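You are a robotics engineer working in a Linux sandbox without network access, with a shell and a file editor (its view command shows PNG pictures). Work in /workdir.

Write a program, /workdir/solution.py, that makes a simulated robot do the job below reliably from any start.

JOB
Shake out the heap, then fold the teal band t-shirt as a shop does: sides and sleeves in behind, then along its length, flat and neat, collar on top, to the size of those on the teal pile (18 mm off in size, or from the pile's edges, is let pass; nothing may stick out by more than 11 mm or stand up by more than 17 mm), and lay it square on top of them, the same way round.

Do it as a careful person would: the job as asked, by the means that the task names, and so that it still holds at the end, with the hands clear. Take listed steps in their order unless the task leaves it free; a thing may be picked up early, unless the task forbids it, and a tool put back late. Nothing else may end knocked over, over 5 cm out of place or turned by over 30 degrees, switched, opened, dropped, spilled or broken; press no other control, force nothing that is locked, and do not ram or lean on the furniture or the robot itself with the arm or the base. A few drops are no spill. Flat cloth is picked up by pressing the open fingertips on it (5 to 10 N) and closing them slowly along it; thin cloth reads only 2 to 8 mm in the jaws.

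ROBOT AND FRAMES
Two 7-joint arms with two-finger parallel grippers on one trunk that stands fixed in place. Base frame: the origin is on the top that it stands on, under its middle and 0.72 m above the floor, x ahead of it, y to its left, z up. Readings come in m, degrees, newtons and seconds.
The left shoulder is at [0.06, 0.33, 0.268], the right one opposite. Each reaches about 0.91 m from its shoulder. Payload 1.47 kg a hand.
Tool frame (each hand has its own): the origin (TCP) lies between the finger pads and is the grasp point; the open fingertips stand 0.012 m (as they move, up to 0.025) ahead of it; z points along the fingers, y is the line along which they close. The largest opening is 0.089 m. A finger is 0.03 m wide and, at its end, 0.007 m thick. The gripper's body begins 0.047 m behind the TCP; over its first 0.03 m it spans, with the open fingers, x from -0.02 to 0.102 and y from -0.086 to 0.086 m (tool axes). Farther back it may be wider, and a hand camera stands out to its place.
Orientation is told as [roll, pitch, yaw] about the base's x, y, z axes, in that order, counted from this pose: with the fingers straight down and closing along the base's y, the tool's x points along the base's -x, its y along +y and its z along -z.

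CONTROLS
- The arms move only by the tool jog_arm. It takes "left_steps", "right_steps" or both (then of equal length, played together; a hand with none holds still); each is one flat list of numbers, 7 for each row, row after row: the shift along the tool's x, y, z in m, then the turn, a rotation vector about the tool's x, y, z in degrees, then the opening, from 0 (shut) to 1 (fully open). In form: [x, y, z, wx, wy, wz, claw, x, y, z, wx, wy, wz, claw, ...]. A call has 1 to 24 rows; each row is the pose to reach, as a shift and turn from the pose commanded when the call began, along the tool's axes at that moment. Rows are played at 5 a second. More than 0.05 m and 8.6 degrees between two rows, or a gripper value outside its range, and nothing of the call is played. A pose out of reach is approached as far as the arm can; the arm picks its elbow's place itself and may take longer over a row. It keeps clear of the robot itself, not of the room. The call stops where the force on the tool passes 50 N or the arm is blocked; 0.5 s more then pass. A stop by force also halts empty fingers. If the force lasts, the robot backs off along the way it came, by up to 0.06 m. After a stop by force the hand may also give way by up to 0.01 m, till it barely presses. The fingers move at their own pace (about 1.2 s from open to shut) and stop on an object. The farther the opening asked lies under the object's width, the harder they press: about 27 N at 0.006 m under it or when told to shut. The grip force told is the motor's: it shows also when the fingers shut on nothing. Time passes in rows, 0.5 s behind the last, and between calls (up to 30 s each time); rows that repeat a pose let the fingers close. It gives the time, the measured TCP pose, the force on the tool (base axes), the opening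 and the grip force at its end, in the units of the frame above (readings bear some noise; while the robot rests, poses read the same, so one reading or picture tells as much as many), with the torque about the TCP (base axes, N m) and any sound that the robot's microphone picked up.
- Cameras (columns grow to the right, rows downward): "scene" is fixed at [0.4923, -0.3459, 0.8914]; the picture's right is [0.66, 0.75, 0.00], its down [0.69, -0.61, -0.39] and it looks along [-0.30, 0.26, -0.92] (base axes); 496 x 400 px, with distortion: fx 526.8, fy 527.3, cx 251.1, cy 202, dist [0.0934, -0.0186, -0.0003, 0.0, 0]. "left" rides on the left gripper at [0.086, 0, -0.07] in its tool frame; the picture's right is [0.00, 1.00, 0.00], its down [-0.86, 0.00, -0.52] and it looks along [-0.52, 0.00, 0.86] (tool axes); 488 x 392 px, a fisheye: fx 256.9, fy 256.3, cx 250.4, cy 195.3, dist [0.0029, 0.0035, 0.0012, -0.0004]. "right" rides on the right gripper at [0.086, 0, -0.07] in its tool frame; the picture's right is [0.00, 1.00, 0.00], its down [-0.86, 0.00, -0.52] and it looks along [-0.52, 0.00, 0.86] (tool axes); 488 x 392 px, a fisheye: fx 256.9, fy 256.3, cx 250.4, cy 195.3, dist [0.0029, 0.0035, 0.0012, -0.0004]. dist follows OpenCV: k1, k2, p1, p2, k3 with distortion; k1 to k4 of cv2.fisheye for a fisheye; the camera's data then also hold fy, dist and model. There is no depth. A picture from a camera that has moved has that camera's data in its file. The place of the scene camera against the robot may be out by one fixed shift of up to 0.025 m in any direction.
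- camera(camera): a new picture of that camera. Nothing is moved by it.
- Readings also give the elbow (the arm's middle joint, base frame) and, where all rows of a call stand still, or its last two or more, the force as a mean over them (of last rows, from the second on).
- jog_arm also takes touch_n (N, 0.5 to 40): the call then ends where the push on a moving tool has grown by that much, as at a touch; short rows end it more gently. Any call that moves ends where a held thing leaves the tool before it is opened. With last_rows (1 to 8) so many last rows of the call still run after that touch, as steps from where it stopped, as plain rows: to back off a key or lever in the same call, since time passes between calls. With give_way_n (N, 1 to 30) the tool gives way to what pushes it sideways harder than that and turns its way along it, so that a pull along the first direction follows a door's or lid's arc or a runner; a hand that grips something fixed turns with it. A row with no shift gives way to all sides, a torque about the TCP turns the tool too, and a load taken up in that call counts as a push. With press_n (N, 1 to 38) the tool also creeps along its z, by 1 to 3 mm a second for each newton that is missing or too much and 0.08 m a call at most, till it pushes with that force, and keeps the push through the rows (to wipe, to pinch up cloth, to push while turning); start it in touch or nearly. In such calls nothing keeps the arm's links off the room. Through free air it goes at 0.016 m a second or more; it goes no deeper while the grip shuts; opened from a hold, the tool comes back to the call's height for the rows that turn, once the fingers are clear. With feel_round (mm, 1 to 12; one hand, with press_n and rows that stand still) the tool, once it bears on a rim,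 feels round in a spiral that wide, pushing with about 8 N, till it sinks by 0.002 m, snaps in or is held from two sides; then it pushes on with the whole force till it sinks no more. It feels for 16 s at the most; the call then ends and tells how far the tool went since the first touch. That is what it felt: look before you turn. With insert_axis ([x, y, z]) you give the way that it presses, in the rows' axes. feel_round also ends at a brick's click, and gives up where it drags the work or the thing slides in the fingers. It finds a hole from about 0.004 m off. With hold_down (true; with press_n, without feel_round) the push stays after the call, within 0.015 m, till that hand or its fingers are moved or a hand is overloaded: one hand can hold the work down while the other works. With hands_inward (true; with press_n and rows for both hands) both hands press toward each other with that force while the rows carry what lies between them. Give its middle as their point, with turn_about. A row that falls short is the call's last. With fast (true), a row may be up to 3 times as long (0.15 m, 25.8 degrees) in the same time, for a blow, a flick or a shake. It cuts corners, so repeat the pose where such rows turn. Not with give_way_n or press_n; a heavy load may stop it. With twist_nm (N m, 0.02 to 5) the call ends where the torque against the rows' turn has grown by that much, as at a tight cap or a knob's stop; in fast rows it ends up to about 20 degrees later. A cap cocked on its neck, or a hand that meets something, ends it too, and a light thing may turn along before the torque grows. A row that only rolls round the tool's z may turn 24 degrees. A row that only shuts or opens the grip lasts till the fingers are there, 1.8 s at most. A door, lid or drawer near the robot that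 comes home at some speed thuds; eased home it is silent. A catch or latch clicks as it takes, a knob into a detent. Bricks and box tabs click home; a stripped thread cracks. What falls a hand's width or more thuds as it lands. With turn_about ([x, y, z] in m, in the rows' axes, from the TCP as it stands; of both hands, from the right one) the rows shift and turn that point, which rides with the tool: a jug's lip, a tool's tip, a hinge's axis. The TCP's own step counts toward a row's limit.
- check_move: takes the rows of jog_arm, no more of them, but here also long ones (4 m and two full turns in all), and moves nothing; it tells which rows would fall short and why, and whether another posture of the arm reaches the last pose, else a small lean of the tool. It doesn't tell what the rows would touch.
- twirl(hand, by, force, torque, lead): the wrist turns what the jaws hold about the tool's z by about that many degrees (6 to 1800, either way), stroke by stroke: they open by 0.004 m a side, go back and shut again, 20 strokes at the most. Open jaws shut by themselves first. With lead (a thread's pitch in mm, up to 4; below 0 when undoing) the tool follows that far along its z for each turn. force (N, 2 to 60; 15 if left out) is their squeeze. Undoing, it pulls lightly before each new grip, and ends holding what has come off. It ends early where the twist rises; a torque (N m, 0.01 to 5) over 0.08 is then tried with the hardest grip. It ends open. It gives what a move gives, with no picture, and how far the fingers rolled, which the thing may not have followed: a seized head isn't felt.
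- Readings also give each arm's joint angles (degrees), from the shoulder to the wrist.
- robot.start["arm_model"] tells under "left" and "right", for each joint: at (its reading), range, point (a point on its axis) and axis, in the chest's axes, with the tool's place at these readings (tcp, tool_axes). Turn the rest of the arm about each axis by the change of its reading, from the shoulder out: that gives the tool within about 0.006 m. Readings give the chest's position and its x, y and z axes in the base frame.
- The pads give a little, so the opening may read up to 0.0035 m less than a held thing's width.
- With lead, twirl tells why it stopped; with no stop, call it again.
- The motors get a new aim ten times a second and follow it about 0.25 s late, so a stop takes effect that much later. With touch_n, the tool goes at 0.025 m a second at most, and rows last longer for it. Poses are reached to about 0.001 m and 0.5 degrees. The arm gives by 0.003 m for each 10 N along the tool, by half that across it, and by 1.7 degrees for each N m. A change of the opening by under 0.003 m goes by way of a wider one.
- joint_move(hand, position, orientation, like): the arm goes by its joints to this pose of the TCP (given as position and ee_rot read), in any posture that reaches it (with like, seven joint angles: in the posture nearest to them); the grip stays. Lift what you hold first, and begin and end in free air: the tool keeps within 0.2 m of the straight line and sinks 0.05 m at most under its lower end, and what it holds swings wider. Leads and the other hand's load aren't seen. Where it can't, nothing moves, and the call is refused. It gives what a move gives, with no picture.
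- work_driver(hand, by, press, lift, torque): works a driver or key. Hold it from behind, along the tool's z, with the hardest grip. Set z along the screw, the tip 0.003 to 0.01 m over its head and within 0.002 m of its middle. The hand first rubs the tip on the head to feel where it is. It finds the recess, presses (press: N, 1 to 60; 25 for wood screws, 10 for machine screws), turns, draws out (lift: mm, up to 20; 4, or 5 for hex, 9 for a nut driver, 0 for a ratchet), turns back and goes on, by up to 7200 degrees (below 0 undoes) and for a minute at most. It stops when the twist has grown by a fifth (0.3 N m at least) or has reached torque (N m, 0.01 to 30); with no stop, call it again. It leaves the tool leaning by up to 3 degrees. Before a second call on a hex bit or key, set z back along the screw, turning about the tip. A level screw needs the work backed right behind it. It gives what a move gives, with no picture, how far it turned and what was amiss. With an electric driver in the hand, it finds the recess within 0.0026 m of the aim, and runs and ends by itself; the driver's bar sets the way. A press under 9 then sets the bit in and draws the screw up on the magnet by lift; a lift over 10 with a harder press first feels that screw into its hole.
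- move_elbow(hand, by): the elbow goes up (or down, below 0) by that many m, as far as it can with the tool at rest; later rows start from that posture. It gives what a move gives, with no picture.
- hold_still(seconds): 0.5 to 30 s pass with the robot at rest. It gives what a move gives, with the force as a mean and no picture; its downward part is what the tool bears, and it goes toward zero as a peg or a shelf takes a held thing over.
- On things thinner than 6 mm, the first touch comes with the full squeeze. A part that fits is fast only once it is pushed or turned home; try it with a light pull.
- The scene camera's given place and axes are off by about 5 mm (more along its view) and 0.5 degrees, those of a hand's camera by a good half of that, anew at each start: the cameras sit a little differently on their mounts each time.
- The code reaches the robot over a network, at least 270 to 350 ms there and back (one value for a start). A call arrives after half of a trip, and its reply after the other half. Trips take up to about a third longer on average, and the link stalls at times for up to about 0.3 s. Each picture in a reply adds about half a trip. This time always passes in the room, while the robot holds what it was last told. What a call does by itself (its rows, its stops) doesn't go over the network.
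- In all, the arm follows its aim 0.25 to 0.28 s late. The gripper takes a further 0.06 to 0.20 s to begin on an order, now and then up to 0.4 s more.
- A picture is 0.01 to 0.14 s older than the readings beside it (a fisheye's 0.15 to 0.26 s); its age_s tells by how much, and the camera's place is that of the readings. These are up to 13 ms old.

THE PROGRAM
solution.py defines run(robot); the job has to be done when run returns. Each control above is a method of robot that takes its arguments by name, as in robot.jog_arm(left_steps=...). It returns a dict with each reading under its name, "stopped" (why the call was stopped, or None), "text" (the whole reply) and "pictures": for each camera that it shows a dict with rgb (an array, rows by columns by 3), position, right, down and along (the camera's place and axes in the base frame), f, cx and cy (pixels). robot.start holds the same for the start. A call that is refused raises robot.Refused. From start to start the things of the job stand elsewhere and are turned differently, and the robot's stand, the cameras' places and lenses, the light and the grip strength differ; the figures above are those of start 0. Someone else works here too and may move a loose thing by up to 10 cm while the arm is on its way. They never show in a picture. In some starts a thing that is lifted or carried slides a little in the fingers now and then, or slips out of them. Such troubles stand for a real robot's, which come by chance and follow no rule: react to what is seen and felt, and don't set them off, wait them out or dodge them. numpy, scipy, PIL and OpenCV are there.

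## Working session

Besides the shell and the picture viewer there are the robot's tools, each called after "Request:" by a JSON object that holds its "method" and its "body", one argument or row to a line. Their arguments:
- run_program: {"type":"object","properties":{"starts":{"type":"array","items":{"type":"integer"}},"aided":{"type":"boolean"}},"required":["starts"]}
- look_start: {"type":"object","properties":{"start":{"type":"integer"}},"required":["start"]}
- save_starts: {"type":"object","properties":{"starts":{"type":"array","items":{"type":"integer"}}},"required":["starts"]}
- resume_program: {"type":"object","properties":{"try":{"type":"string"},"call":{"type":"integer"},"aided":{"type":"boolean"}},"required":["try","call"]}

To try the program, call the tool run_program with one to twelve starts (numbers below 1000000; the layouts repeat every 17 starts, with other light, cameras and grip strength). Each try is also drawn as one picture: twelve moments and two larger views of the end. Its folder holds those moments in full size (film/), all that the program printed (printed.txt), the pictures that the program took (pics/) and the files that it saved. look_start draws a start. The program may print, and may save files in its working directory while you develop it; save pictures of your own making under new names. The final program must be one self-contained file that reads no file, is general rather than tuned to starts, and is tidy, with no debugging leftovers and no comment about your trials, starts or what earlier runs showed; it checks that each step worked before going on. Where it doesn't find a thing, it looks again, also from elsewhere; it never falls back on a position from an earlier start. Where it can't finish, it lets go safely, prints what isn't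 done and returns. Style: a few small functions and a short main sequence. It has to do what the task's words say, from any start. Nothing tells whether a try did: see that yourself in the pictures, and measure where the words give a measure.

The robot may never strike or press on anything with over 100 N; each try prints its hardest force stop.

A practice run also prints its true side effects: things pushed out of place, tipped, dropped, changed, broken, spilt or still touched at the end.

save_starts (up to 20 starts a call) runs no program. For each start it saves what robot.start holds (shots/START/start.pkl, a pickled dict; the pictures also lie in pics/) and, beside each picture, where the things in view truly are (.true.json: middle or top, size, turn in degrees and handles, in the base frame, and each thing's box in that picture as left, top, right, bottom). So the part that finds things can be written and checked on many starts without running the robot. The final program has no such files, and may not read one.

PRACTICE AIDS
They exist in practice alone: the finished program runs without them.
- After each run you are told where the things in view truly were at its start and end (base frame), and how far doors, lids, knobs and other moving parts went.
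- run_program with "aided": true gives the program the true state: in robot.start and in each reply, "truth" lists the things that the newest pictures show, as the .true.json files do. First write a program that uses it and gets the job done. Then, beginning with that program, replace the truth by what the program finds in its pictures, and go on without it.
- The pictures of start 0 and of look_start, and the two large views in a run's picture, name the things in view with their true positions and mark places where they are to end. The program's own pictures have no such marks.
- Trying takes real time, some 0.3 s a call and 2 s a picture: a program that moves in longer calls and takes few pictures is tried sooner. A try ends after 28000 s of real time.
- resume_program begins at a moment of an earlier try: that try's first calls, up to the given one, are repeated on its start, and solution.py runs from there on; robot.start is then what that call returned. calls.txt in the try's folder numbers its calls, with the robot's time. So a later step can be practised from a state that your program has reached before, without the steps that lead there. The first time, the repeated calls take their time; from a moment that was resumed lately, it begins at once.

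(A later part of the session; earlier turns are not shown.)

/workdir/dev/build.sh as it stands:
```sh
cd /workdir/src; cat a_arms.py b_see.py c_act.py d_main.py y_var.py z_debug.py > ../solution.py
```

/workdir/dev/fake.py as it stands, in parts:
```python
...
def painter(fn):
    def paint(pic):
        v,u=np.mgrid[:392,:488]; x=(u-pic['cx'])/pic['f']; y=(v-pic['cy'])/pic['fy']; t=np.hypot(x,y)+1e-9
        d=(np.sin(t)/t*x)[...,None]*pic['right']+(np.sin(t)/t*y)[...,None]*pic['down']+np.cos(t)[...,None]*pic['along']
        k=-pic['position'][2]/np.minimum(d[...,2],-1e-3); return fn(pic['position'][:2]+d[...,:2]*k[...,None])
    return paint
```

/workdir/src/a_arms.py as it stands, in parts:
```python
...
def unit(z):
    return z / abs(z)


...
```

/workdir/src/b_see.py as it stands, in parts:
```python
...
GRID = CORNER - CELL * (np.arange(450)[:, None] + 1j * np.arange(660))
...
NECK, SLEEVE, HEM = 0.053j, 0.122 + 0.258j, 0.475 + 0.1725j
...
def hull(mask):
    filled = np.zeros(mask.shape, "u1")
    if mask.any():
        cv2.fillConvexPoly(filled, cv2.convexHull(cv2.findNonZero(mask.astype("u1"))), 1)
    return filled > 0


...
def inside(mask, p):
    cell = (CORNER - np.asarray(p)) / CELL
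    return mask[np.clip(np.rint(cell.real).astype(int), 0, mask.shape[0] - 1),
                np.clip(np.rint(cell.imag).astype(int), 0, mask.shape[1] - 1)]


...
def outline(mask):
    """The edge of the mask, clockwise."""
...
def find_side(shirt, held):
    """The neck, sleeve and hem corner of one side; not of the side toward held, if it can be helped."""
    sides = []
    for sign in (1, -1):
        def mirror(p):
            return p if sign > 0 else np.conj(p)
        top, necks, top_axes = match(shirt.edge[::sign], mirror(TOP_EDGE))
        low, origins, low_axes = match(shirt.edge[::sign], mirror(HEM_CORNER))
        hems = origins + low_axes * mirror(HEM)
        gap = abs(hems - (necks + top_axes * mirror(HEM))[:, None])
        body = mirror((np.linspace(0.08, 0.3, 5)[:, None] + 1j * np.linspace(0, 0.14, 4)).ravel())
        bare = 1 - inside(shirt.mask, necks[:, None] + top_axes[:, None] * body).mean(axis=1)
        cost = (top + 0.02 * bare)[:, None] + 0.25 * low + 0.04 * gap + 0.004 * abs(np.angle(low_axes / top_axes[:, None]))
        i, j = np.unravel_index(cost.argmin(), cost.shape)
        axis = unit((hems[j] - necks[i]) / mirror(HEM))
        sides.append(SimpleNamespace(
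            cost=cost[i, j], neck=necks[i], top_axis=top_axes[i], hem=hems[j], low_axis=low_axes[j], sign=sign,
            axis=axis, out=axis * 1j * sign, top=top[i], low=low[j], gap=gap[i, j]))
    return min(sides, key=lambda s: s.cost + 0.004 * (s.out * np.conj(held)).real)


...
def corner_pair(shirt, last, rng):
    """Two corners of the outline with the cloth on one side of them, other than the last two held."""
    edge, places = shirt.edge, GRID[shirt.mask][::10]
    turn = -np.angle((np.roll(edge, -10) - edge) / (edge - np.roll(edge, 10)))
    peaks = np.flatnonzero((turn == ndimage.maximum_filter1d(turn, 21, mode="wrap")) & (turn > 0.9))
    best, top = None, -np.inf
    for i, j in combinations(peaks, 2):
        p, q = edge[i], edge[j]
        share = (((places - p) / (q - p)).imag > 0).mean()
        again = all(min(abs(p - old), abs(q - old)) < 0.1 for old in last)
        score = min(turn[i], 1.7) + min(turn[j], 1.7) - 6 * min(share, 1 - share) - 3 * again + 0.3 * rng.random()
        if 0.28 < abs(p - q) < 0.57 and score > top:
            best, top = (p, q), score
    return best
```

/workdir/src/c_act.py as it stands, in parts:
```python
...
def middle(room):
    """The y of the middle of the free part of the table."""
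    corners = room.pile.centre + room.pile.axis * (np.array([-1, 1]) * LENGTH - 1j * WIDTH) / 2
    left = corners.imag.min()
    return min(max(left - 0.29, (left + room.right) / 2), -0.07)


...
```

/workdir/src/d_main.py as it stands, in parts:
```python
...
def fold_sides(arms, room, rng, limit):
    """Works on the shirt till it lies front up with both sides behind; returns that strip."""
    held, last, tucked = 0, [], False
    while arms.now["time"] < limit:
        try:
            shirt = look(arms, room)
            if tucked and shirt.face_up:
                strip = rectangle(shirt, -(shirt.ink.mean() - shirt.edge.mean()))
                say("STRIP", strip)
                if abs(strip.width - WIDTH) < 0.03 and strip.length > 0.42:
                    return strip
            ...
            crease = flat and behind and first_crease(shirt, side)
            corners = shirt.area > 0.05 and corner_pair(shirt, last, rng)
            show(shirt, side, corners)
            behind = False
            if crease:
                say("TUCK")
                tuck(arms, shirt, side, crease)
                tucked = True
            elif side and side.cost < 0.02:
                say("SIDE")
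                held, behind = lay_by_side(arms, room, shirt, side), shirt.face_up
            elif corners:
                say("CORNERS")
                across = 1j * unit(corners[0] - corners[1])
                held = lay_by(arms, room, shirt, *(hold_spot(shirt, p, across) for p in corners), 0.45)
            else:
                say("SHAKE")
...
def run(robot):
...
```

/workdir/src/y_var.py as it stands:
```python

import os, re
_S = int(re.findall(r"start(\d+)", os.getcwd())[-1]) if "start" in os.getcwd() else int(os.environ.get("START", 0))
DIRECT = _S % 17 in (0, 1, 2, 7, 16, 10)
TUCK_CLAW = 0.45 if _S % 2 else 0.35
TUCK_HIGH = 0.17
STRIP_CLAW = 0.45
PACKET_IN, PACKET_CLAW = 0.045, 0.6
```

View /workdir/view/a.png

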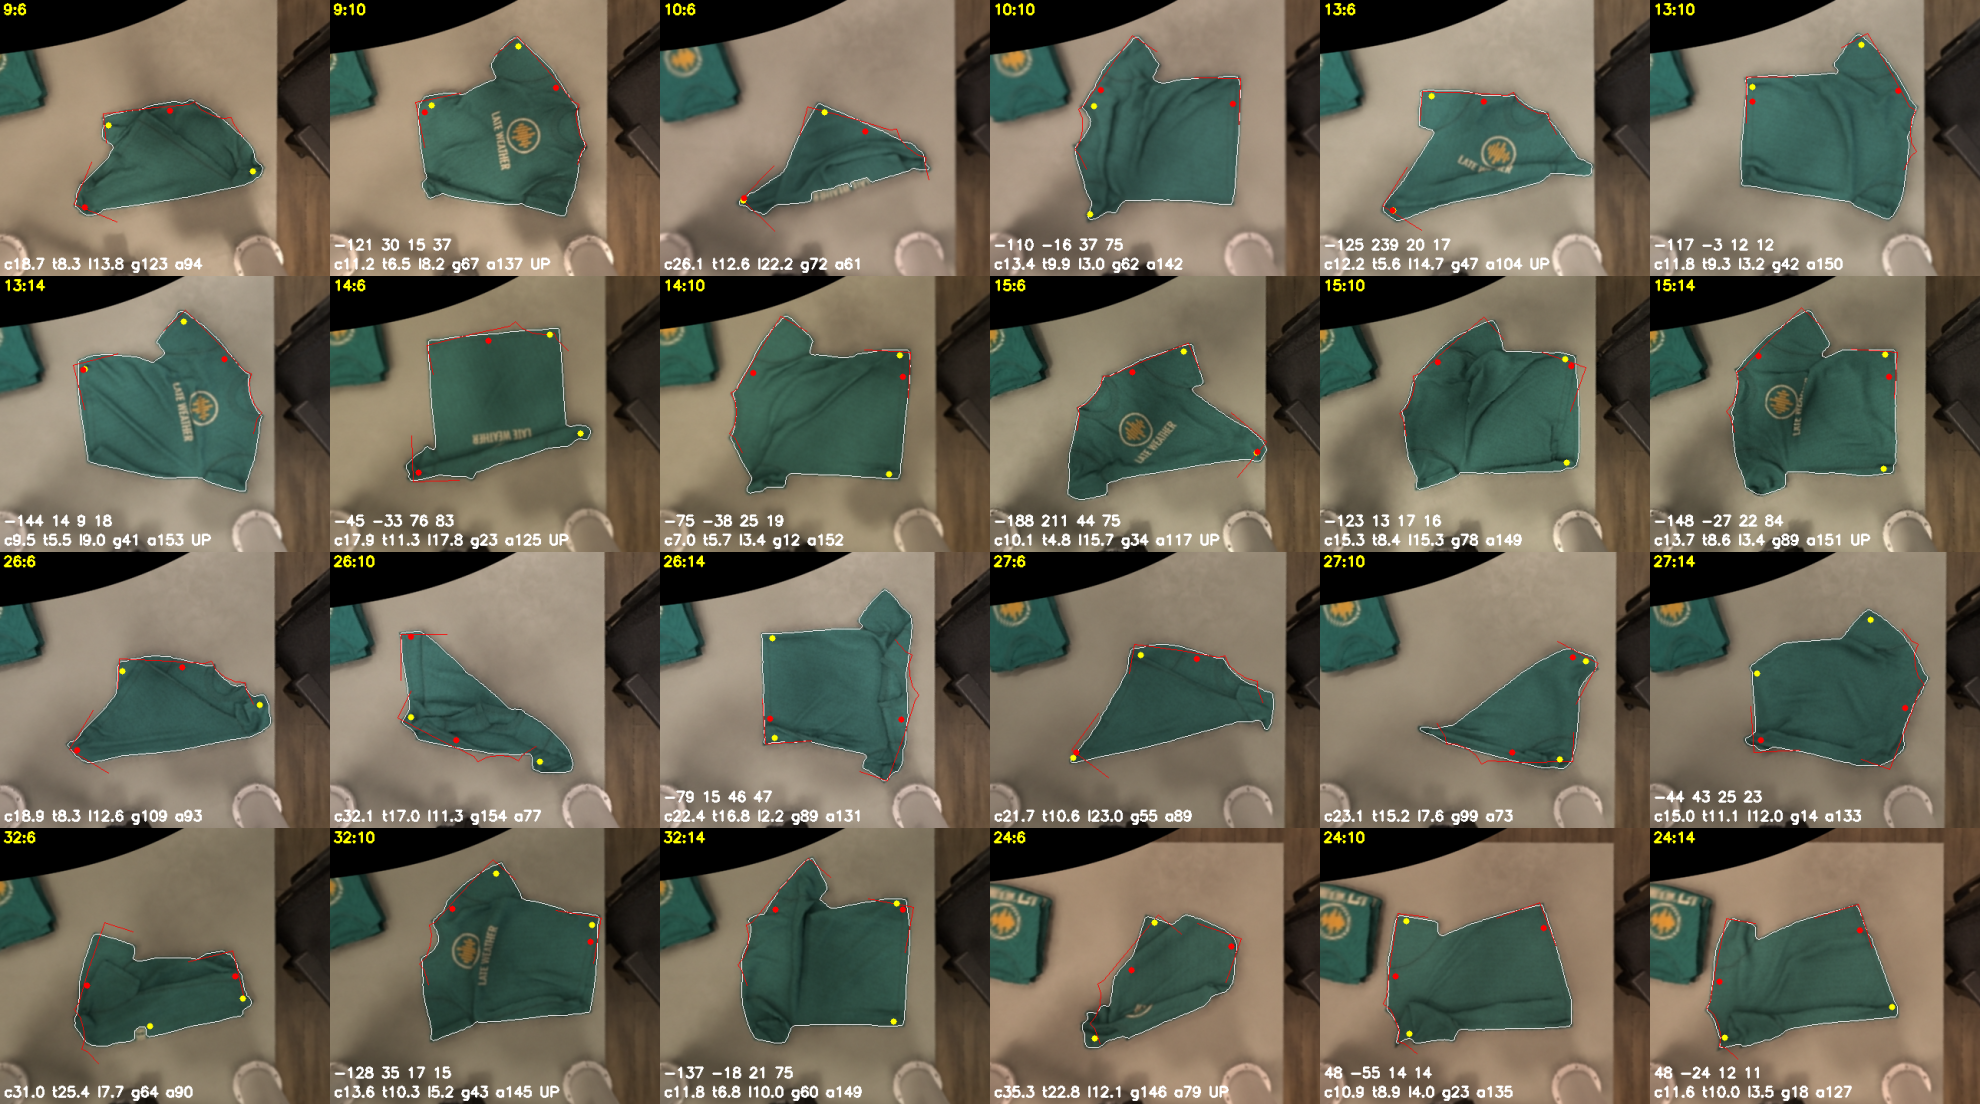

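```bash
cd /workdir; python3 - <<'E'
import re
p='src/b_see.py'; s=open(p).read()
s=s.replace("""        axis = unit((hems[j] - necks[i]) / mirror(HEM))
        sides.append(SimpleNamespace(
            cost=cost[i, j],""","""        least, j = cost[i, j], min((j + np.arange(-8, 9)) % len(low), key=lambda k: low[k])
        axis = unit((hems[j] - necks[i]) / mirror(HEM))
        sides.append(SimpleNamespace(
            cost=least,""")
s=s.replace("edge, places = shirt.edge, GRID[shirt.mask][::10]","edge, places = outline(hull(shirt.mask)), GRID[shirt.mask][::10]")
s=s.replace("(turn > 0.9))","(turn > 0.7))")
open(p,'w').write(s)
p='src/d_main.py'; s=open(p).read()
s=s.replace("side.cost < 0.02:","side.cost < 0.0175:").replace("held, last, tucked = 0, [], False","held, last, tucked, behind = 0, [], False, False")
open(p,'w').write(s)
E
sh dev/build.sh
cat > dev/dry.py <<'E'
import sys,os; sys.path[:0]=['/workdir/dev','/workdir']
os.environ['START']=sys.argv[1]
import numpy as np, cv2, fake, solution as S
start=int(sys.argv[1]); collar=int(sys.argv[2]); way=int(sys.argv[3]); quiet=len(sys.argv)<5
LAY={0:(.54,-.43,.367+.267j,93),1:(.645,-.37,.412+.301j,95),2:(.595,-.43,.372+.262j,76),4:(.6,-.53,.358+.209j,105),5:(.64,-.38,.417+.356j,111),7:(.69,-.43,.455+.29j,80),8:(.64,-.37,.441+.349j,82),9:(.74,-.37,.54+.341j,106),10:(.74,-.42,.544+.263j,107),12:(.605,-.43,.345+.251j,99),13:(.74,-.37,.541+.345j,107),14:(.74,-.37,.557+.3j,97),15:(.74,-.38,.536+.32j,111),16:(.545,-.48,.319+.206j,75)}
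far,right,pc,yaw=LAY[start%17]; pa=np.exp(1j*np.radians(yaw-90))
half=np.array([0.015,0.012+0.03j,S.NECK,0.014+0.064j,0.055+0.142j,S.SLEEVE,0.208+0.212j,0.193+0.1725j,S.HEM,0.475])
fold=np.array([0.015,0.012+0.03j,S.NECK,0.014+0.064j,0.037+0.1075j,0.475+0.1075j,0.475])
def shape(a,b,x,y):
    ax=-1j*collar; P=np.r_[a,b.conj()[::-1]]; P=P if (1j*ax).real>0 else P.conj()
    return x+1j*y+(P-0.2375)*ax, x+1j*y+(0.15-0.2375)*ax
state={'k':-1}
def shapes(m):
    circ=np.exp(1j*np.linspace(0,6.28,20))
    x=0.26+.1075 if way<0 else min(far-.03,.6)-.1075
    return [(far-.13-.2j+0.1*circ,None),(far-.13-.2j+0.1*circ,None),(0.38+1j*m+0.06*circ.real+0.15j*circ.imag,None),(0.38+1j*(m-.05)+0.06*circ.real+0.18j*circ.imag,None),
      (np.array([.22+.25j,.27-.25j,.48+.05j])+1j*m,None), shape(half,half,0.37,m), shape(half,fold,x,m) if way<0 else shape(fold,half,x,m), shape(fold,fold,x,m),
      (0.38+1j*m+np.array([.122+.107j,.122-.107j,-.122-.107j,-.122+.107j]),0.41+1j*m)]
def paint(xy):
    z=xy[...,0]+1j*xy[...,1]; im=np.zeros(z.shape+(3,),'u1'); im[:]=(110,75,45)
    im[(z.real<far)&(z.imag>right)]=(165,145,120)
    l=(z-pc)/pa/ (1+0.041/0.42); im[(abs(l.real)<.122)&(abs(l.imag)<.1075)]=(42,88,75); im[abs(l-.04)<.03]=(220,180,100)
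    if state['k']>=0:
        P,ink=shapes(state['m'])[min(state['k'],8)]; m=np.zeros(S.GRID.shape,'u1'); c=(S.CORNER-P)/S.CELL
        cv2.fillPoly(m,[np.c_[c.imag,c.real].round().astype('i4')],1); im[S.inside(m,z)>0]=(58,94,80)
        if ink: im[abs(z-ink)<.03]=(220,180,100)
    return im
fs=S.find_shirt
def find(arms,room,*a):
    state['k']+=1; state['m']=S.middle(room); return fs(arms,room,*a)
S.find_shirt=find
class F(fake.Fake):
    def out(s,**k):
        r=super().out(**k); r['text']=''; r['stopped']=None; r['truth']=[]
        for h in s.p:
            if abs(s.q[h][6])>165: print('  !! J7',h,s.n,s.q[h].round())
        return r
say=S.say
if quiet: S.say=lambda *a: None if str(a[0]).startswith(('  [','SEEN','ROOM')) else print(str(a[0]),'call',rb.n,'t',round(rb.r['time']))
rb=F(start%17,fake.painter(paint)); S.run(rb); print('time',rb.r['time'])
E
time python3 dev/dry.py 0 1 -1 v 2>&1 | cut -c1-250
```

```text
  [   0] t=0.0 #1 joint_move    R [0.36, -0.3, 0.45] F[0.2, -0.7, 0.4] w89.0 q[6, -41, 0, 119, 0, 88, 0]
  [   0] t=0.0 #2 joint_move    L [0.36, 0.25, 0.42] F[0.6, 0.3, 0.1] w89.0 q[15, -41, 0, 124, 0, 83, 0]
  [   0] t=0.0 #3 camera  {'camera': 'right'} 
  [   0] t=1.1 #4 jog_arm 1   L [0.3705, 0.288, 0.42] F[0.6, 0.3, 0.1] w89.0 q[12, -41, -2, 124, -2, 83, 2]
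  [   0] t=1.1 #5 camera  {'camera': 'left'} 
ROOM namespace(far=np.float64(0.542), right=np.float64(-0.43200000000000005), pile=namespace(centre=np.complex128(0.37252697787904654+0.2679471097105685j), axis=np.complex128(0.9986295347545738+0.052335956242943835j), length=np.float64(0.243750628537
  [   0] t=2.5 #6 jog_arm 3   L [0.3, 0.33, 0.42] F[0.6, 0.3, 0.1] w89.0 q[8, -51, -4, 127, -4, 94, 5] R [0.36, -0.2158, 0.5] F[0.2, -0.7, 0.4] w89.0 q[12, -33, 5, 105, 4, 94, -4]
  [   0] t=2.5 #7 camera  {'camera': 'right'} 
SEEN area 0.031 up False None False
SHAKE
  [   0] t=3.5 #8 jog_arm 1   L [0.3, 0.33, 0.42] F[0.6, 0.3, 0.1] w89.0 q[8, -51, -4, 127, -4, 94, 5] R [0.36, -0.2158, 0.5] F[0.2, -0.7, 0.4] w89.0 q[12, -33, 5, 105, 4, 94, -4]
  [   0] t=3.5 #9 camera  {'camera': 'right'} 
  [   1] t=7.0 #10 jog_arm 13   L [0.41, -0.2, 0.2] F[0.6, 0.3, 0.1] w44.5 q[41, 37, 24, 73, -14, 73, 8] R [0.3, -0.5, 0.42] F[0.2, -0.7, 0.4] w89.0 q[-12, -46, -12, 126, -12, 86, 13]
  [   1] t=8.7 #11 jog_arm 4   L [0.41, -0.2, 0.1] F[0.6, 0.3, 0.1] w3.5 q[41, 42, 22, 82, -17, 60, 9]
  [   1] t=11.5 #12 jog_arm 10   L [0.38, -0.2758, 0.46] F[0.6, 0.3, 0.1] w3.5 q[45, 26, 28, 59, -15, 68, 6] R [0.3, -0.5, 0.42] F[0.2, -0.7, 0.4] w89.0 q[-12, -46, -12, 126, -12, 86, 13]
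  [   1] t=13.2 #13 jog_arm 4 {'fast': True}  L [0.38, -0.2758, 0.46] F[0.6, 0.3, 0.1] w3.5 q[45, 26, 27, 59, -15, 68, 6]
  [   1] t=17.0 #14 jog_arm 15   L [0.38, 0.0042, 0.05] F[0.6, 0.3, 0.1] w3.5 q[27, 16, 18, 131, -8, 34, 6]
  [   1] t=18.2 #15 jog_arm 2   L [0.38, 0.0042, 0.09] F[0.6, 0.3, 0.1] w35.6 q[27, 10, 19, 130, -5, 40, 4]
  [   1] t=22.5 #16 jog_arm 17   L [0.3, 0.33, 0.42] F[0.6, 0.3, 0.1] w89.0 q[9, -51, -4, 127, -4, 94, 5] R [0.36, -0.2158, 0.5] F[0.2, -0.7, 0.4] w89.0 q[11, -33, 5, 105, 4, 94, -4]
  [   1] t=22.5 #17 camera  {'camera': 'right'} 
  [   1] t=25.8 #18 jog_arm 12   R [0.378, -0.262, 0.0365] F[0.2, -0.7, 0.4] w40.1 q[24, -3, -12, 159, -1, 24, -67]
  [   1] t=27.2 #19 jog_arm 3 {'press_n': 7}  R [0.378, -0.262, 0.0365] F[0.2, -0.7, 0.4] w3.5 q[24, -3, -12, 159, -1, 24, -67]
  [   1] t=31.4 #20 jog_arm 17   L [0.3, 0.33, 0.42] F[0.6, 0.3, 0.1] w89.0 q[9, -51, -4, 127, -4, 94, 5] R [0.38, 0.0042, 0.68] F[0.2, -0.7, 0.4] w3.5 q[28, -6, 15, 59, 3, 90, -1]
  [   2] t=33.1 #21 jog_arm 4 {'fast': True}  R [0.38, 0.0042, 0.68] F[0.2, -0.7, 0.4] w3.5 q[30, -6, 14, 59, 3, 90, -1]
  [   2] t=37.4 #22 jog_arm 17   R [0.38, -0.3558, 0.19] F[0.2, -0.7, 0.4] w3.5 q[7, -28, -11, 149, -6, 58, 5]
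  [   2] t=39.6 #23 jog_arm 7   L [0.35, 0.0342, 0.36] F[0.6, 0.3, 0.1] w89.0 q[28, -25, 14, 122, 7, 68, -6]
  [   2] t=39.6 #24 camera  {'camera': 'left'} 
  [   2] t=42.2 #25 jog_arm 9   L [0.378, -0.034, 0.0365] F[0.6, 0.3, 0.1] w40.1 q[35, 21, 14, 125, -9, 34, -30]
  [   2] t=43.7 #26 jog_arm 3 {'press_n': 7}  L [0.378, -0.034, 0.0365] F[0.6, 0.3, 0.1] w3.5 q[35, 21, 14, 125, -9, 34, -30]
  [   2] t=47.0 #27 jog_arm 12   L [0.45, 0.0511, 0.46] F[0.6, 0.3, 0.1] w3.5 q[27, 7, 9, 70, -1, 103, -49] R [0.45, -0.3226, 0.46] F[0.2, -0.7, 0.4] w3.5 q[10, -12, -7, 91, -1, 101, 7]
  [   2] t=49.6 #28 jog_arm 9 {'touch_n': 2.5}  L [0.45, 0.1311, 0.46] F[0.6, 0.3, 0.1] w3.5 q[22, -2, 5, 81, 0, 101, -59] R [0.45, -0.4026, 0.46] F[0.2, -0.7, 0.4] w3.5 q[6, -11, -14, 89, -3, 101, -3]
  [   2] t=50.6 #29 jog_arm 1   L [0.45, 0.1201, 0.46] F[0.6, 0.3, 0.1] w3.5 q[23, -1, 5, 79, 0, 102, -58] R [0.45, -0.3916, 0.46] F[0.2, -0.7, 0.4] w3.5 q[6, -11, -13, 90, -2, 101, -2]
  [   2] t=52.3 #30 jog_arm 4 {'fast': True}  L [0.45, 0.1201, 0.46] F[0.6, 0.3, 0.1] w3.5 q[23, -1, 6, 79, 0, 102, -58] R [0.45, -0.3916, 0.46] F[0.2, -0.7, 0.4] w3.5 q[5, -11, -12, 90, -2, 101, -2]
  [   2] t=54.1 #31 jog_arm 5   L [0.66, 0.1201, 0.39] F[0.6, 0.3, 0.1] w3.5 q[17, 26, 3, 59, -1, 83, -66] R [0.66, -0.3916, 0.39] F[0.2, -0.7, 0.4] w3.5 q[1, 25, -11, 59, 5, 90, -3]
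  [   2] t=54.1 #32 camera  {'camera': 'scene'} 
  [   2] t=57.8 #33 jog_arm 14   L [0.24, 0.1201, 0.036] F[0.6, 0.3, 0.1] w3.5 q[33, -12, 19, 168, 9, 24, -43] R [0.24, -0.3916, 0.036] F[0.2, -0.7, 0.4] w3.5 q[-6, -22, -16, 173, -9, 41, -7]
  [   3] t=59.0 #34 jog_arm 2   L [0.24, 0.1201, 0.076] F[0.6, 0.3, 0.1] w35.6 q[35, -22, 17, 167, 11, 35, -44] R [0.2485, -0.3946, 0.075] F[0.2, -0.7, 0.4] w35.6 q[-6, -30, -15, 170, -9, 52, -7]
  [   3] t=62.5 #35 jog_arm 13   L [0.3, 0.33, 0.42] F[0.6, 0.3, 0.1] w89.0 q[-2, -51, 1, 127, 1, 93, -1] R [0.36, -0.2158, 0.5] F[0.2, -0.7, 0.4] w89.0 q[11, -33, 6, 105, 4, 94, -4]
  [   3] t=62.5 #36 camera  {'camera': 'right'} 
SEEN area 0.060 up False {'cost': 0.0307, 'neck': (0.334-0.3191j), 'top_axis': (-0.5986+0.801j), 'hem': (0.2596+0.1058j), 'low_axis': (-0.721+0.6929j), 'sign': -1, 'axis': (-0.4983+0.867j), 'out': (0.867+0.4983j), 'top': 0.0151, 'low': 0.0214, 'gap':
CORNERS
  [   3] t=67.5 #37 jog_arm 21   L [0.45, -0.082, 0.0325] F[0.6, 0.3, 0.1] w40.1 q[32, 35, 16, 104, -14, 43, -65] R [0.2933, -0.3541, 0.0339] F[0.2, -0.7, 0.4] w40.1 q[-33, -21, 35, 173, 25, 30, 98]
  [   3] t=69.0 #38 jog_arm 3 {'press_n': 7}  L [0.45, -0.082, 0.0325] F[0.6, 0.3, 0.1] w3.5 q[32, 35, 16, 104, -14, 43, -65] R [0.2933, -0.3541, 0.0339] F[0.2, -0.7, 0.4] w3.5 q[-33, -21, 35, 173, 25, 30, 98]
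  [   3] t=72.7 #39 jog_arm 14   L [0.45, 0.0212, 0.55] F[0.6, 0.3, 0.1] w3.5 q[25, 6, 15, 59, -2, 100, -51] R [0.45, -0.2928, 0.55] F[0.2, -0.7, 0.4] w3.5 q[-26, 1, 32, 60, 0, 120, 96]
  [   3] t=75.3 #40 jog_arm 9 {'touch_n': 2.5}  L [0.45, 0.1012, 0.55] F[0.6, 0.3, 0.1] w3.5 q[19, -4, 9, 71, 3, 98, -61] R [0.45, -0.3728, 0.55] F[0.2, -0.7, 0.4] w3.5 q[-32, 1, 26, 60, 0, 120, 84]
  [   3] t=76.4 #41 jog_arm 1   L [0.45, 0.0902, 0.55] F[0.6, 0.3, 0.1] w3.5 q[22, 5, 10, 58, -1, 108, -58] R [0.45, -0.3618, 0.55] F[0.2, -0.7, 0.4] w3.5 q[-31, 1, 27, 60, 0, 120, 86]
  [   4] t=78.0 #42 jog_arm 4 {'fast': True}  L [0.45, 0.0902, 0.55] F[0.6, 0.3, 0.1] w3.5 q[23, 5, 10, 58, -1, 108, -58] R [0.45, -0.3618, 0.55] F[0.2, -0.7, 0.4] w3.5 q[-24, 1, 19, 60, 0, 120, 86]
  [   4] t=79.9 #43 jog_arm 5   L [0.66, 0.0902, 0.48] F[0.6, 0.3, 0.1] w3.5 q[18, 20, 6, 59, -3, 75, -67] R [0.66, -0.3618, 0.48] F[0.2, -0.7, 0.4] w3.5 q[-17, 19, 21, 58, -8, 87, 91]
  [   4] t=79.9 #44 camera  {'camera': 'scene'} 
  [   4] t=84.5 #45 jog_arm 19   L [0.2, 0.0902, 0.036] F[0.6, 0.3, 0.1] w3.5 q[37, -12, 26, 168, 13, 24, -40] R [0.2, -0.3618, 0.036] F[0.2, -0.7, 0.4] w3.5 q[-22, -22, 11, 174, 5, 51, 74]
  [   4] t=85.8 #46 jog_arm 2   L [0.2, 0.0902, 0.076] F[0.6, 0.3, 0.1] w35.6 q[40, -23, 23, 166, 15, 36, -41] R [0.2152, -0.3653, 0.0729] F[0.2, -0.7, 0.4] w35.6 q[-22, -27, 10, 169, 5, 61, 73]
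  [   4] t=89.8 #47 jog_arm 16   L [0.3, 0.33, 0.42] F[0.6, 0.3, 0.1] w89.0 q[-1, -51, 0, 127, 0, 93, 0] R [0.36, -0.2158, 0.5] F[0.2, -0.7, 0.4] w89.0 q[16, -33, 3, 105, 2, 94, -2]
  [   4] t=89.8 #48 camera  {'camera': 'right'} 
SEEN area 0.162 up True {'cost': 0.0023, 'neck': (0.3742+0.0985j), 'top_axis': (-0.0087-1j), 'hem': (0.2004-0.3713j), 'low_axis': (-0.0024-1j), 'sign': -1, 'axis': (-0.0061-1j), 'out': (-1+0.0061j), 'top': 0.0018, 'low': 0.001, 'gap': 0.0047} (np.com
SIDE
  [   4] t=94.1 #49 jog_arm 17   L [0.266, 0.044, 0.0325] F[0.6, 0.3, 0.1] w40.1 q[34, 2, 20, 153, -2, 25, -34] R [0.2692, -0.3569, 0.0363] F[0.2, -0.7, 0.4] w40.1 q[-21, -21, 17, 173, 10, 37, 76]
  [   5] t=95.5 #50 jog_arm 3 {'press_n': 7}  L [0.266, 0.044, 0.0325] F[0.6, 0.3, 0.1] w3.5 q[34, 2, 20, 153, -2, 25, -34] R [0.2692, -0.3569, 0.0363] F[0.2, -0.7, 0.4] w3.5 q[-21, -21, 17, 173, 10, 37, 76]
  [   5] t=98.8 #51 jog_arm 12   L [0.45, 0.0447, 0.48] F[0.6, 0.3, 0.1] w3.5 q[29, 11, 9, 61, -2, 108, -53] R [0.45, -0.3563, 0.48] F[0.2, -0.7, 0.4] w3.5 q[-22, -10, 15, 85, 3, 105, 84]
  [   5] t=101.4 #52 jog_arm 9 {'touch_n': 2.5}  L [0.45, 0.1247, 0.48] F[0.6, 0.3, 0.1] w3.5 q[24, 1, 4, 74, 0, 106, -63] R [0.45, -0.4363, 0.48] F[0.2, -0.7, 0.4] w3.5 q[-26, -7, 9, 82, 1, 105, 74]
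  [   5] t=102.5 #53 jog_arm 1   L [0.45, 0.1137, 0.48] F[0.6, 0.3, 0.1] w3.5 q[24, 2, 5, 73, 0, 106, -61] R [0.45, -0.4253, 0.48] F[0.2, -0.7, 0.4] w3.5 q[-25, -8, 10, 83, 1, 105, 76]
  [   5] t=104.1 #54 jog_arm 4 {'fast': True}  L [0.45, 0.1137, 0.48] F[0.6, 0.3, 0.1] w3.5 q[24, 2, 5, 73, 0, 106, -61] R [0.45, -0.4253, 0.48] F[0.2, -0.7, 0.4] w3.5 q[-23, -8, 8, 83, 1, 105, 76]
  [   5] t=106.0 #55 jog_arm 5   L [0.66, 0.1137, 0.41] F[0.6, 0.3, 0.1] w3.5 q[18, 24, 2, 59, -1, 81, -70] R [0.66, -0.4253, 0.41] F[0.2, -0.7, 0.4] w3.5 q[-16, 24, 11, 58, -5, 90, 84]
  [   5] t=106.0 #56 camera  {'camera': 'scene'} 
  [   5] t=109.6 #57 jog_arm 14   L [0.26, 0.1137, 0.036] F[0.6, 0.3, 0.1] w3.5 q[4, -17, 51, 173, -26, 7, -9] R [0.26, -0.4253, 0.036] F[0.2, -0.7, 0.4] w3.5 q[-22, -20, -10, 174, 9, 32, 51]
  [   5] t=110.9 #58 jog_arm 2   L [0.2463, 0.1137, 0.0736] F[0.6, 0.3, 0.1] w35.6 q[31, -28, 32, 175, -9, 20, -22] R [0.2605, -0.4322, 0.0754] F[0.2, -0.7, 0.4] w35.6 q[-26, -30, -9, 171, 5, 44, 54]
  [   5] t=114.9 #59 jog_arm 16   L [0.3, 0.33, 0.42] F[0.6, 0.3, 0.1] w89.0 q[4, -51, -2, 127, -2, 93, 2] R [0.36, -0.2158, 0.5] F[0.2, -0.7, 0.4] w89.0 q[15, -33, 3, 105, 2, 94, -2]
  [   6] t=114.9 #60 camera  {'camera': 'right'} 
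SEEN area 0.129 up True {'cost': 0.0146, 'neck': (0.3369+0.0972j), 'top_axis': (0.0369-0.9993j), 'hem': (0.5373-0.3715j), 'low_axis': (-0.0016-1j), 'sign': 1, 'axis': (0.0556-0.9985j), 'out': (0.9985+0.0556j), 'top': 0.0138, 'low': 0.001, 'gap': 0.01
SIDE
  [   6] t=119.0 #61 jog_arm 16   L [0.446, 0.056, 0.0325] F[0.6, 0.3, 0.1] w40.1 q[29, 20, 7, 128, -4, 33, -48] R [0.4723, -0.3544, 0.0325] F[0.2, -0.7, 0.4] w40.1 q[-11, 11, 7, 141, -3, 28, 85]
  [   6] t=120.4 #62 jog_arm 3 {'press_n': 7}  L [0.446, 0.056, 0.0325] F[0.6, 0.3, 0.1] w3.5 q[29, 20, 7, 128, -4, 33, -48] R [0.4723, -0.3544, 0.0325] F[0.2, -0.7, 0.4] w3.5 q[-11, 11, 7, 141, -3, 28, 85]
  [   6] t=123.5 #63 jog_arm 11   L [0.45, 0.0498, 0.48] F[0.6, 0.3, 0.1] w3.5 q[29, 10, 8, 62, -1, 108, -53] R [0.45, -0.3614, 0.48] F[0.2, -0.7, 0.4] w3.5 q[-11, -10, 6, 85, 1, 105, 84]
  [   6] t=126.1 #64 jog_arm 9 {'touch_n': 2.5}  L [0.45, 0.1298, 0.48] F[0.6, 0.3, 0.1] w3.5 q[24, 0, 3, 74, 0, 105, -63] R [0.45, -0.4414, 0.48] F[0.2, -0.7, 0.4] w3.5 q[-16, -7, 0, 82, 0, 105, 74]
  [   6] t=127.2 #65 jog_arm 1   L [0.45, 0.1188, 0.48] F[0.6, 0.3, 0.1] w3.5 q[24, 1, 4, 73, 0, 106, -61] R [0.45, -0.4304, 0.48] F[0.2, -0.7, 0.4] w3.5 q[-15, -7, 1, 83, 0, 105, 76]
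  [   6] t=128.8 #66 jog_arm 4 {'fast': True}  L [0.45, 0.1188, 0.48] F[0.6, 0.3, 0.1] w3.5 q[24, 1, 4, 73, 0, 106, -61] R [0.45, -0.4304, 0.48] F[0.2, -0.7, 0.4] w3.5 q[-14, -7, 0, 83, 0, 105, 76]
  [   6] t=131.1 #67 jog_arm 7   L [0.17, 0.1188, 0.41] F[0.6, 0.3, 0.1] w3.5 q[32, -46, 16, 122, 11, 102, -45] R [0.17, -0.4304, 0.41] F[0.2, -0.7, 0.4] w3.5 q[-18, -51, -11, 123, -5, 118, 64]
  [   6] t=131.1 #68 camera  {'camera': 'scene'} 
  [   6] t=134.3 #69 jog_arm 12   L [0.512, 0.1188, 0.036] F[0.6, 0.3, 0.1] w3.5 q[19, 34, 3, 101, 6, 64, -72] R [0.512, -0.4304, 0.036] F[0.2, -0.7, 0.4] w3.5 q[-10, 29, 0, 109, -4, 61, 82]
  [   6] t=135.6 #70 jog_arm 2   L [0.5257, 0.1188, 0.0736] F[0.6, 0.3, 0.1] w35.6 q[19, 33, 3, 96, 6, 70, -71] R [0.5257, -0.4304, 0.0735] F[0.2, -0.7, 0.4] w35.6 q[-10, 27, 0, 105, -4, 68, 81]
  [   7] t=139.6 #71 jog_arm 16   L [0.3, 0.33, 0.42] F[0.6, 0.3, 0.1] w89.0 q[-4, -51, 2, 127, 2, 93, -2] R [0.36, -0.2158, 0.5] F[0.2, -0.7, 0.4] w89.0 q[16, -33, 3, 105, 2, 94, -2]
  [   7] t=139.6 #72 camera  {'camera': 'right'} 
SEEN area 0.098 up True {'cost': 0.0316, 'neck': (0.2432-0.1023j), 'top_axis': (0.9617-0.2739j), 'hem': (0.4732-0.3716j), 'low_axis': (1-0.0002j), 'sign': -1, 'axis': (0.87-0.4931j), 'out': (-0.4931-0.87j), 'top': 0.018, 'low': 0.0009, 'gap': 0.1816}
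CORNERS
  [   7] t=143.9 #73 jog_arm 17   L [0.288, 0.056, 0.0325] F[0.6, 0.3, 0.1] w40.1 q[29, 3, 20, 152, -3, 25, -38] R [0.2897, -0.3603, 0.0342] F[0.2, -0.7, 0.4] w40.1 q[-21, -19, 17, 173, 11, 30, 75]
  [   7] t=145.3 #74 jog_arm 3 {'press_n': 7}  L [0.288, 0.056, 0.0325] F[0.6, 0.3, 0.1] w3.5 q[29, 3, 20, 152, -3, 25, -38] R [0.2897, -0.3603, 0.0342] F[0.2, -0.7, 0.4] w3.5 q[-21, -19, 17, 173, 11, 30, 75]
  [   7] t=149.2 #75 jog_arm 15   L [0.45, 0.0724, 0.55] F[0.6, 0.3, 0.1] w3.5 q[25, 4, 9, 60, -1, 105, -56] R [0.45, -0.3439, 0.55] F[0.2, -0.7, 0.4] w3.5 q[-20, 0, 18, 60, 0, 119, 88]
  [   7] t=151.8 #76 jog_arm 9 {'touch_n': 2.5}  L [0.45, 0.1524, 0.55] F[0.6, 0.3, 0.1] w3.5 q[20, -5, 3, 70, 2, 104, -67] R [0.45, -0.4239, 0.55] F[0.2, -0.7, 0.4] w3.5 q[-25, 3, 13, 57, -1, 120, 77]
  [   7] t=152.9 #77 jog_arm 1   L [0.45, 0.1414, 0.55] F[0.6, 0.3, 0.1] w3.5 q[22, 3, 4, 59, 0, 112, -64] R [0.45, -0.4129, 0.55] F[0.2, -0.7, 0.4] w3.5 q[-25, 2, 13, 58, -1, 120, 79]
  [   7] t=154.5 #78 jog_arm 4 {'fast': True}  L [0.45, 0.1414, 0.55] F[0.6, 0.3, 0.1] w3.5 q[21, 3, 5, 59, 0, 112, -64] R [0.45, -0.4129, 0.55] F[0.2, -0.7, 0.4] w3.5 q[-21, 2, 9, 58, 0, 120, 79]
  [   7] t=156.4 #79 jog_arm 5   L [0.66, 0.1414, 0.48] F[0.6, 0.3, 0.1] w3.5 q[16, 19, 2, 59, -1, 79, -72] R [0.66, -0.4129, 0.48] F[0.2, -0.7, 0.4] w3.5 q[-16, 18, 11, 58, -4, 85, 84]
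  [   7] t=156.4 #80 camera  {'camera': 'scene'} 
  [   8] t=160.8 #81 jog_arm 18   L [0.2, 0.1414, 0.036] F[0.6, 0.3, 0.1] w3.5 q[37, -20, 21, 173, 15, 29, -47] R [0.2, -0.4129, 0.036] F[0.2, -0.7, 0.4] w3.5 q[-27, -22, -5, 173, -2, 47, 61]
  [   8] t=162.1 #82 jog_arm 2   L [0.2012, 0.1397, 0.0759] F[0.6, 0.3, 0.1] w35.6 q[38, -30, 19, 171, 14, 42, -47] R [0.2112, -0.4195, 0.0738] F[0.2, -0.7, 0.4] w35.6 q[-27, -28, -4, 169, -2, 57, 61]
  [   8] t=166.1 #83 jog_arm 16   L [0.3, 0.33, 0.42] F[0.6, 0.3, 0.1] w89.0 q[-4, -51, 2, 127, 2, 93, -2] R [0.36, -0.2157, 0.5] F[0.2, -0.7, 0.4] w89.0 q[16, -33, 3, 105, 2, 94, -2]
  [   8] t=166.1 #84 camera  {'camera': 'right'} 
SEEN area 0.052 up True None (np.complex128(0.499685623552485-0.2394450029891297j), np.complex128(0.2636066953829686-0.029522438270184248j))
CORNERS
  [   8] t=169.8 #85 jog_arm 14   L [0.282, -0.054, 0.0325] F[0.6, 0.3, 0.1] w40.1 q[25, 19, 34, 134, -20, 32, 35] R [0.48, -0.218, 0.0325] F[0.2, -0.7, 0.4] w40.1 q[6, 14, 9, 136, -4, 30, 58]
  [   8] t=171.2 #86 jog_arm 3 {'press_n': 7}  L [0.282, -0.054, 0.0325] F[0.6, 0.3, 0.1] w3.5 q[25, 19, 34, 134, -20, 32, 35] R [0.48, -0.218, 0.0325] F[0.2, -0.7, 0.4] w3.5 q[6, 14, 9, 136, -4, 30, 58]
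  [   8] t=175.3 #87 jog_arm 16   L [0.45, -0.0072, 0.55] F[0.6, 0.3, 0.1] w3.5 q[16, 9, 30, 58, -6, 98, -46] R [0.45, -0.2643, 0.55] F[0.2, -0.7, 0.4] w3.5 q[1, 2, 9, 59, 0, 120, 100]
  [   9] t=177.9 #88 jog_arm 9 {'touch_n': 2.5}  L [0.45, 0.0728, 0.55] F[0.6, 0.3, 0.1] w3.5 q[8, -4, 22, 71, 4, 95, -59] R [0.45, -0.3443, 0.55] F[0.2, -0.7, 0.4] w3.5 q[-5, 0, 3, 60, 0, 119, 88]
  [   9] t=179.0 #89 jog_arm 1   L [0.45, 0.0618, 0.55] F[0.6, 0.3, 0.1] w3.5 q[13, 6, 25, 58, -3, 106, -54] R [0.45, -0.3333, 0.55] F[0.2, -0.7, 0.4] w3.5 q[-4, 0, 4, 60, 0, 119, 90]
  [   9] t=180.6 #90 jog_arm 4 {'fast': True}  L [0.45, 0.0618, 0.55] F[0.6, 0.3, 0.1] w3.5 q[17, 6, 20, 58, -3, 106, -54] R [0.45, -0.3333, 0.55] F[0.2, -0.7, 0.4] w3.5 q[-3, 0, 3, 60, 0, 119, 90]
  [   9] t=183.3 #91 jog_arm 9   L [0.17, 0.0618, 0.48] F[0.6, 0.3, 0.1] w3.5 q[25, -32, 24, 100, 13, 110, -40] R [0.17, -0.3333, 0.48] F[0.2, -0.7, 0.4] w3.5 q[-3, -41, 1, 106, 0, 135, 87]
  [   9] t=183.3 #92 camera  {'camera': 'scene'} 
  [   9] t=186.7 #93 jog_arm 13   L [0.512, 0.0618, 0.036] F[0.6, 0.3, 0.1] w3.5 q[17, 39, 12, 94, 2, 65, -63] R [0.512, -0.3333, 0.036] F[0.2, -0.7, 0.4] w3.5 q[-2, 28, 2, 112, -1, 61, 91]
  [   9] t=188.0 #94 jog_arm 2   L [0.5257, 0.0618, 0.0736] F[0.6, 0.3, 0.1] w35.6 q[17, 38, 12, 90, 2, 71, -63] R [0.5257, -0.3333, 0.0736] F[0.2, -0.7, 0.4] w35.6 q[-2, 26, 2, 107, -1, 67, 90]
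  [   9] t=192.0 #95 jog_arm 16   L [0.3, 0.33, 0.42] F[0.6, 0.3, 0.1] w89.0 q[-7, -51, 3, 127, 3, 94, -4] R [0.36, -0.2157, 0.5] F[0.2, -0.7, 0.4] w89.0 q[20, -33, 0, 105, 0, 94, 0]
  [   9] t=192.0 #96 camera  {'camera': 'right'} 
SEEN area 0.052 up True None (np.complex128(0.499685623552485-0.2394450029891297j), np.complex128(0.2636066953829686-0.029522438270184248j))
CORNERS
  [  10] t=195.7 #97 jog_arm 14   L [0.282, -0.054, 0.0325] F[0.6, 0.3, 0.1] w40.1 q[22, 20, 37, 134, -22, 32, 36] R [0.48, -0.218, 0.0325] F[0.2, -0.7, 0.4] w40.1 q[10, 14, 5, 136, -2, 30, 56]
  [  10] t=197.1 #98 jog_arm 3 {'press_n': 7}  L [0.282, -0.054, 0.0325] F[0.6, 0.3, 0.1] w3.5 q[22, 20, 37, 134, -22, 32, 36] R [0.48, -0.218, 0.0325] F[0.2, -0.7, 0.4] w3.5 q[10, 14, 5, 136, -2, 30, 56]
  [  10] t=201.2 #99 jog_arm 16   L [0.45, -0.0072, 0.55] F[0.6, 0.3, 0.1] w3.5 q[14, 9, 33, 58, -6, 98, -46] R [0.45, -0.2643, 0.55] F[0.2, -0.7, 0.4] w3.5 q[5, 2, 5, 59, 0, 120, 100]
  [  10] t=203.8 #100 jog_arm 9 {'touch_n': 2.5}  L [0.45, 0.0728, 0.55] F[0.6, 0.3, 0.1] w3.5 q[5, -4, 25, 71, 5, 95, -59] R [0.45, -0.3443, 0.55] F[0.2, -0.7, 0.4] w3.5 q[-1, 0, -1, 60, 0, 119, 88]
  [  10] t=204.9 #101 jog_arm 1   L [0.45, 0.0618, 0.55] F[0.6, 0.3, 0.1] w3.5 q[11, 6, 27, 58, -4, 106, -53] R [0.45, -0.3333, 0.55] F[0.2, -0.7, 0.4] w3.5 q[0, 0, 0, 60, 0, 119, 90]
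  [  10] t=206.5 #102 jog_arm 4 {'fast': True}  L [0.45, 0.0618, 0.55] F[0.6, 0.3, 0.1] w3.5 q[16, 6, 21, 58, -3, 106, -54] R [0.45, -0.3333, 0.55] F[0.2, -0.7, 0.4] w3.5 q[0, 0, 0, 60, 0, 119, 90]
  [  10] t=209.2 #103 jog_arm 9   L [0.17, 0.0618, 0.48] F[0.6, 0.3, 0.1] w3.5 q[24, -33, 25, 100, 14, 110, -40] R [0.17, -0.3333, 0.48] F[0.2, -0.7, 0.4] w3.5 q[-1, -41, -1, 106, 0, 135, 89]
  [  10] t=209.2 #104 camera  {'camera': 'scene'} 
  [  10] t=212.6 #105 jog_arm 13   L [0.512, 0.0618, 0.036] F[0.6, 0.3, 0.1] w3.5 q[16, 39, 13, 94, 1, 65, -63] R [0.512, -0.3333, 0.036] F[0.2, -0.7, 0.4] w3.5 q[0, 28, 0, 112, 0, 61, 90]
  [  10] t=213.9 #106 jog_arm 2   L [0.5257, 0.0618, 0.0736] F[0.6, 0.3, 0.1] w35.6 q[16, 38, 13, 90, 1, 71, -63] R [0.5257, -0.3333, 0.0736] F[0.2, -0.7, 0.4] w35.6 q[0, 26, 0, 107, 0, 67, 90]
  [  10] t=217.9 #107 jog_arm 16   L [0.3, 0.33, 0.42] F[0.6, 0.3, 0.1] w89.0 q[-8, -51, 4, 127, 4, 94, -5] R [0.36, -0.2157, 0.5] F[0.2, -0.7, 0.4] w89.0 q[22, -33, -1, 105, -1, 94, 1]
  [  11] t=217.9 #108 camera  {'camera': 'right'} 
SEEN area 0.052 up True None (np.complex128(0.2610921351643954-0.23949482804804664j), np.complex128(0.4987584171260814-0.031800638333924526j))
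CORNERS
  [  11] t=221.8 #109 jog_arm 15   L [0.478, -0.054, 0.0325] F[0.6, 0.3, 0.1] w40.1 q[15, 38, 31, 104, -27, 46, 100] R [0.282, -0.218, 0.0325] F[0.2, -0.7, 0.4] w40.1 q[29, -17, -2, 173, -2, 23, -12]
  [  11] t=223.2 #110 jog_arm 3 {'press_n': 7}  L [0.478, -0.054, 0.0325] F[0.6, 0.3, 0.1] w3.5 q[15, 38, 31, 104, -27, 46, 100] R [0.282, -0.218, 0.0325] F[0.2, -0.7, 0.4] w3.5 q[29, -17, -2, 173, -2, 23, -12]
  [  11] t=227.1 #111 jog_arm 15   L [0.45, -0.008, 0.55] F[0.6, 0.3, 0.1] w3.5 q[13, 9, 34, 58, -7, 98, 134] R [0.45, -0.2635, 0.55] F[0.2, -0.7, 0.4] w3.5 q[31, 2, -22, 59, 1, 120, -81]
  [  11] t=229.7 #112 jog_arm 9 {'touch_n': 2.5}  L [0.45, 0.072, 0.55] F[0.6, 0.3, 0.1] w3.5 q[4, -4, 26, 71, 5, 95, 121] R [0.45, -0.3435, 0.55] F[0.2, -0.7, 0.4] w3.5 q[25, 0, -28, 60, 0, 119, -92]
  [  11] t=230.8 #113 jog_arm 1   L [0.45, 0.061, 0.55] F[0.6, 0.3, 0.1] w3.5 q[10, 6, 29, 58, -4, 106, 127] R [0.45, -0.3325, 0.55] F[0.2, -0.7, 0.4] w3.5 q[26, 0, -27, 60, 0, 119, -91]
  [  11] t=232.4 #114 jog_arm 4 {'fast': True}  L [0.45, 0.061, 0.55] F[0.6, 0.3, 0.1] w3.5 q[15, 6, 22, 58, -3, 106, 126] R [0.45, -0.3325, 0.55] F[0.2, -0.7, 0.4] w3.5 q[19, 0, -20, 60, 0, 119, -90]
  [  11] t=234.3 #115 jog_arm 5   L [0.66, 0.061, 0.48] F[0.6, 0.3, 0.1] w3.5 q[12, 21, 19, 59, -9, 73, 118] R [0.66, -0.3325, 0.48] F[0.2, -0.7, 0.4] w3.5 q[14, 18, -21, 58, 8, 87, -94]
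  [  11] t=234.3 #116 camera  {'camera': 'scene'} 
  [  12] t=238.9 #117 jog_arm 19   L [0.2, 0.061, 0.036] F[0.6, 0.3, 0.1] w3.5 q[28, -8, 37, 163, 12, 24, 144] R [0.2, -0.3325, 0.036] F[0.2, -0.7, 0.4] w3.5 q[13, -22, -17, 173, -8, 52, -85]
  [  12] t=240.2 #118 jog_arm 2   L [0.2, 0.061, 0.076] F[0.6, 0.3, 0.1] w35.6 q[32, -18, 33, 161, 17, 35, 140] R [0.2163, -0.3328, 0.0725] F[0.2, -0.7, 0.4] w35.6 q[13, -27, -16, 169, -8, 62, -85]
  [  12] t=243.6 #119 jog_arm 13   L [0.3, 0.33, 0.42] F[0.6, 0.3, 0.1] w89.0 q[49, -57, -19, 126, -23, 101, 31] R [0.36, -0.2157, 0.5] F[0.2, -0.7, 0.4] w89.0 q[-2, -34, 12, 105, 10, 95, -10]
  [  12] t=243.6 #120 camera  {'camera': 'right'} 
time 243.60000000000008
real	0m12.426s
user	0m12.825s
sys	0m0.220s
```

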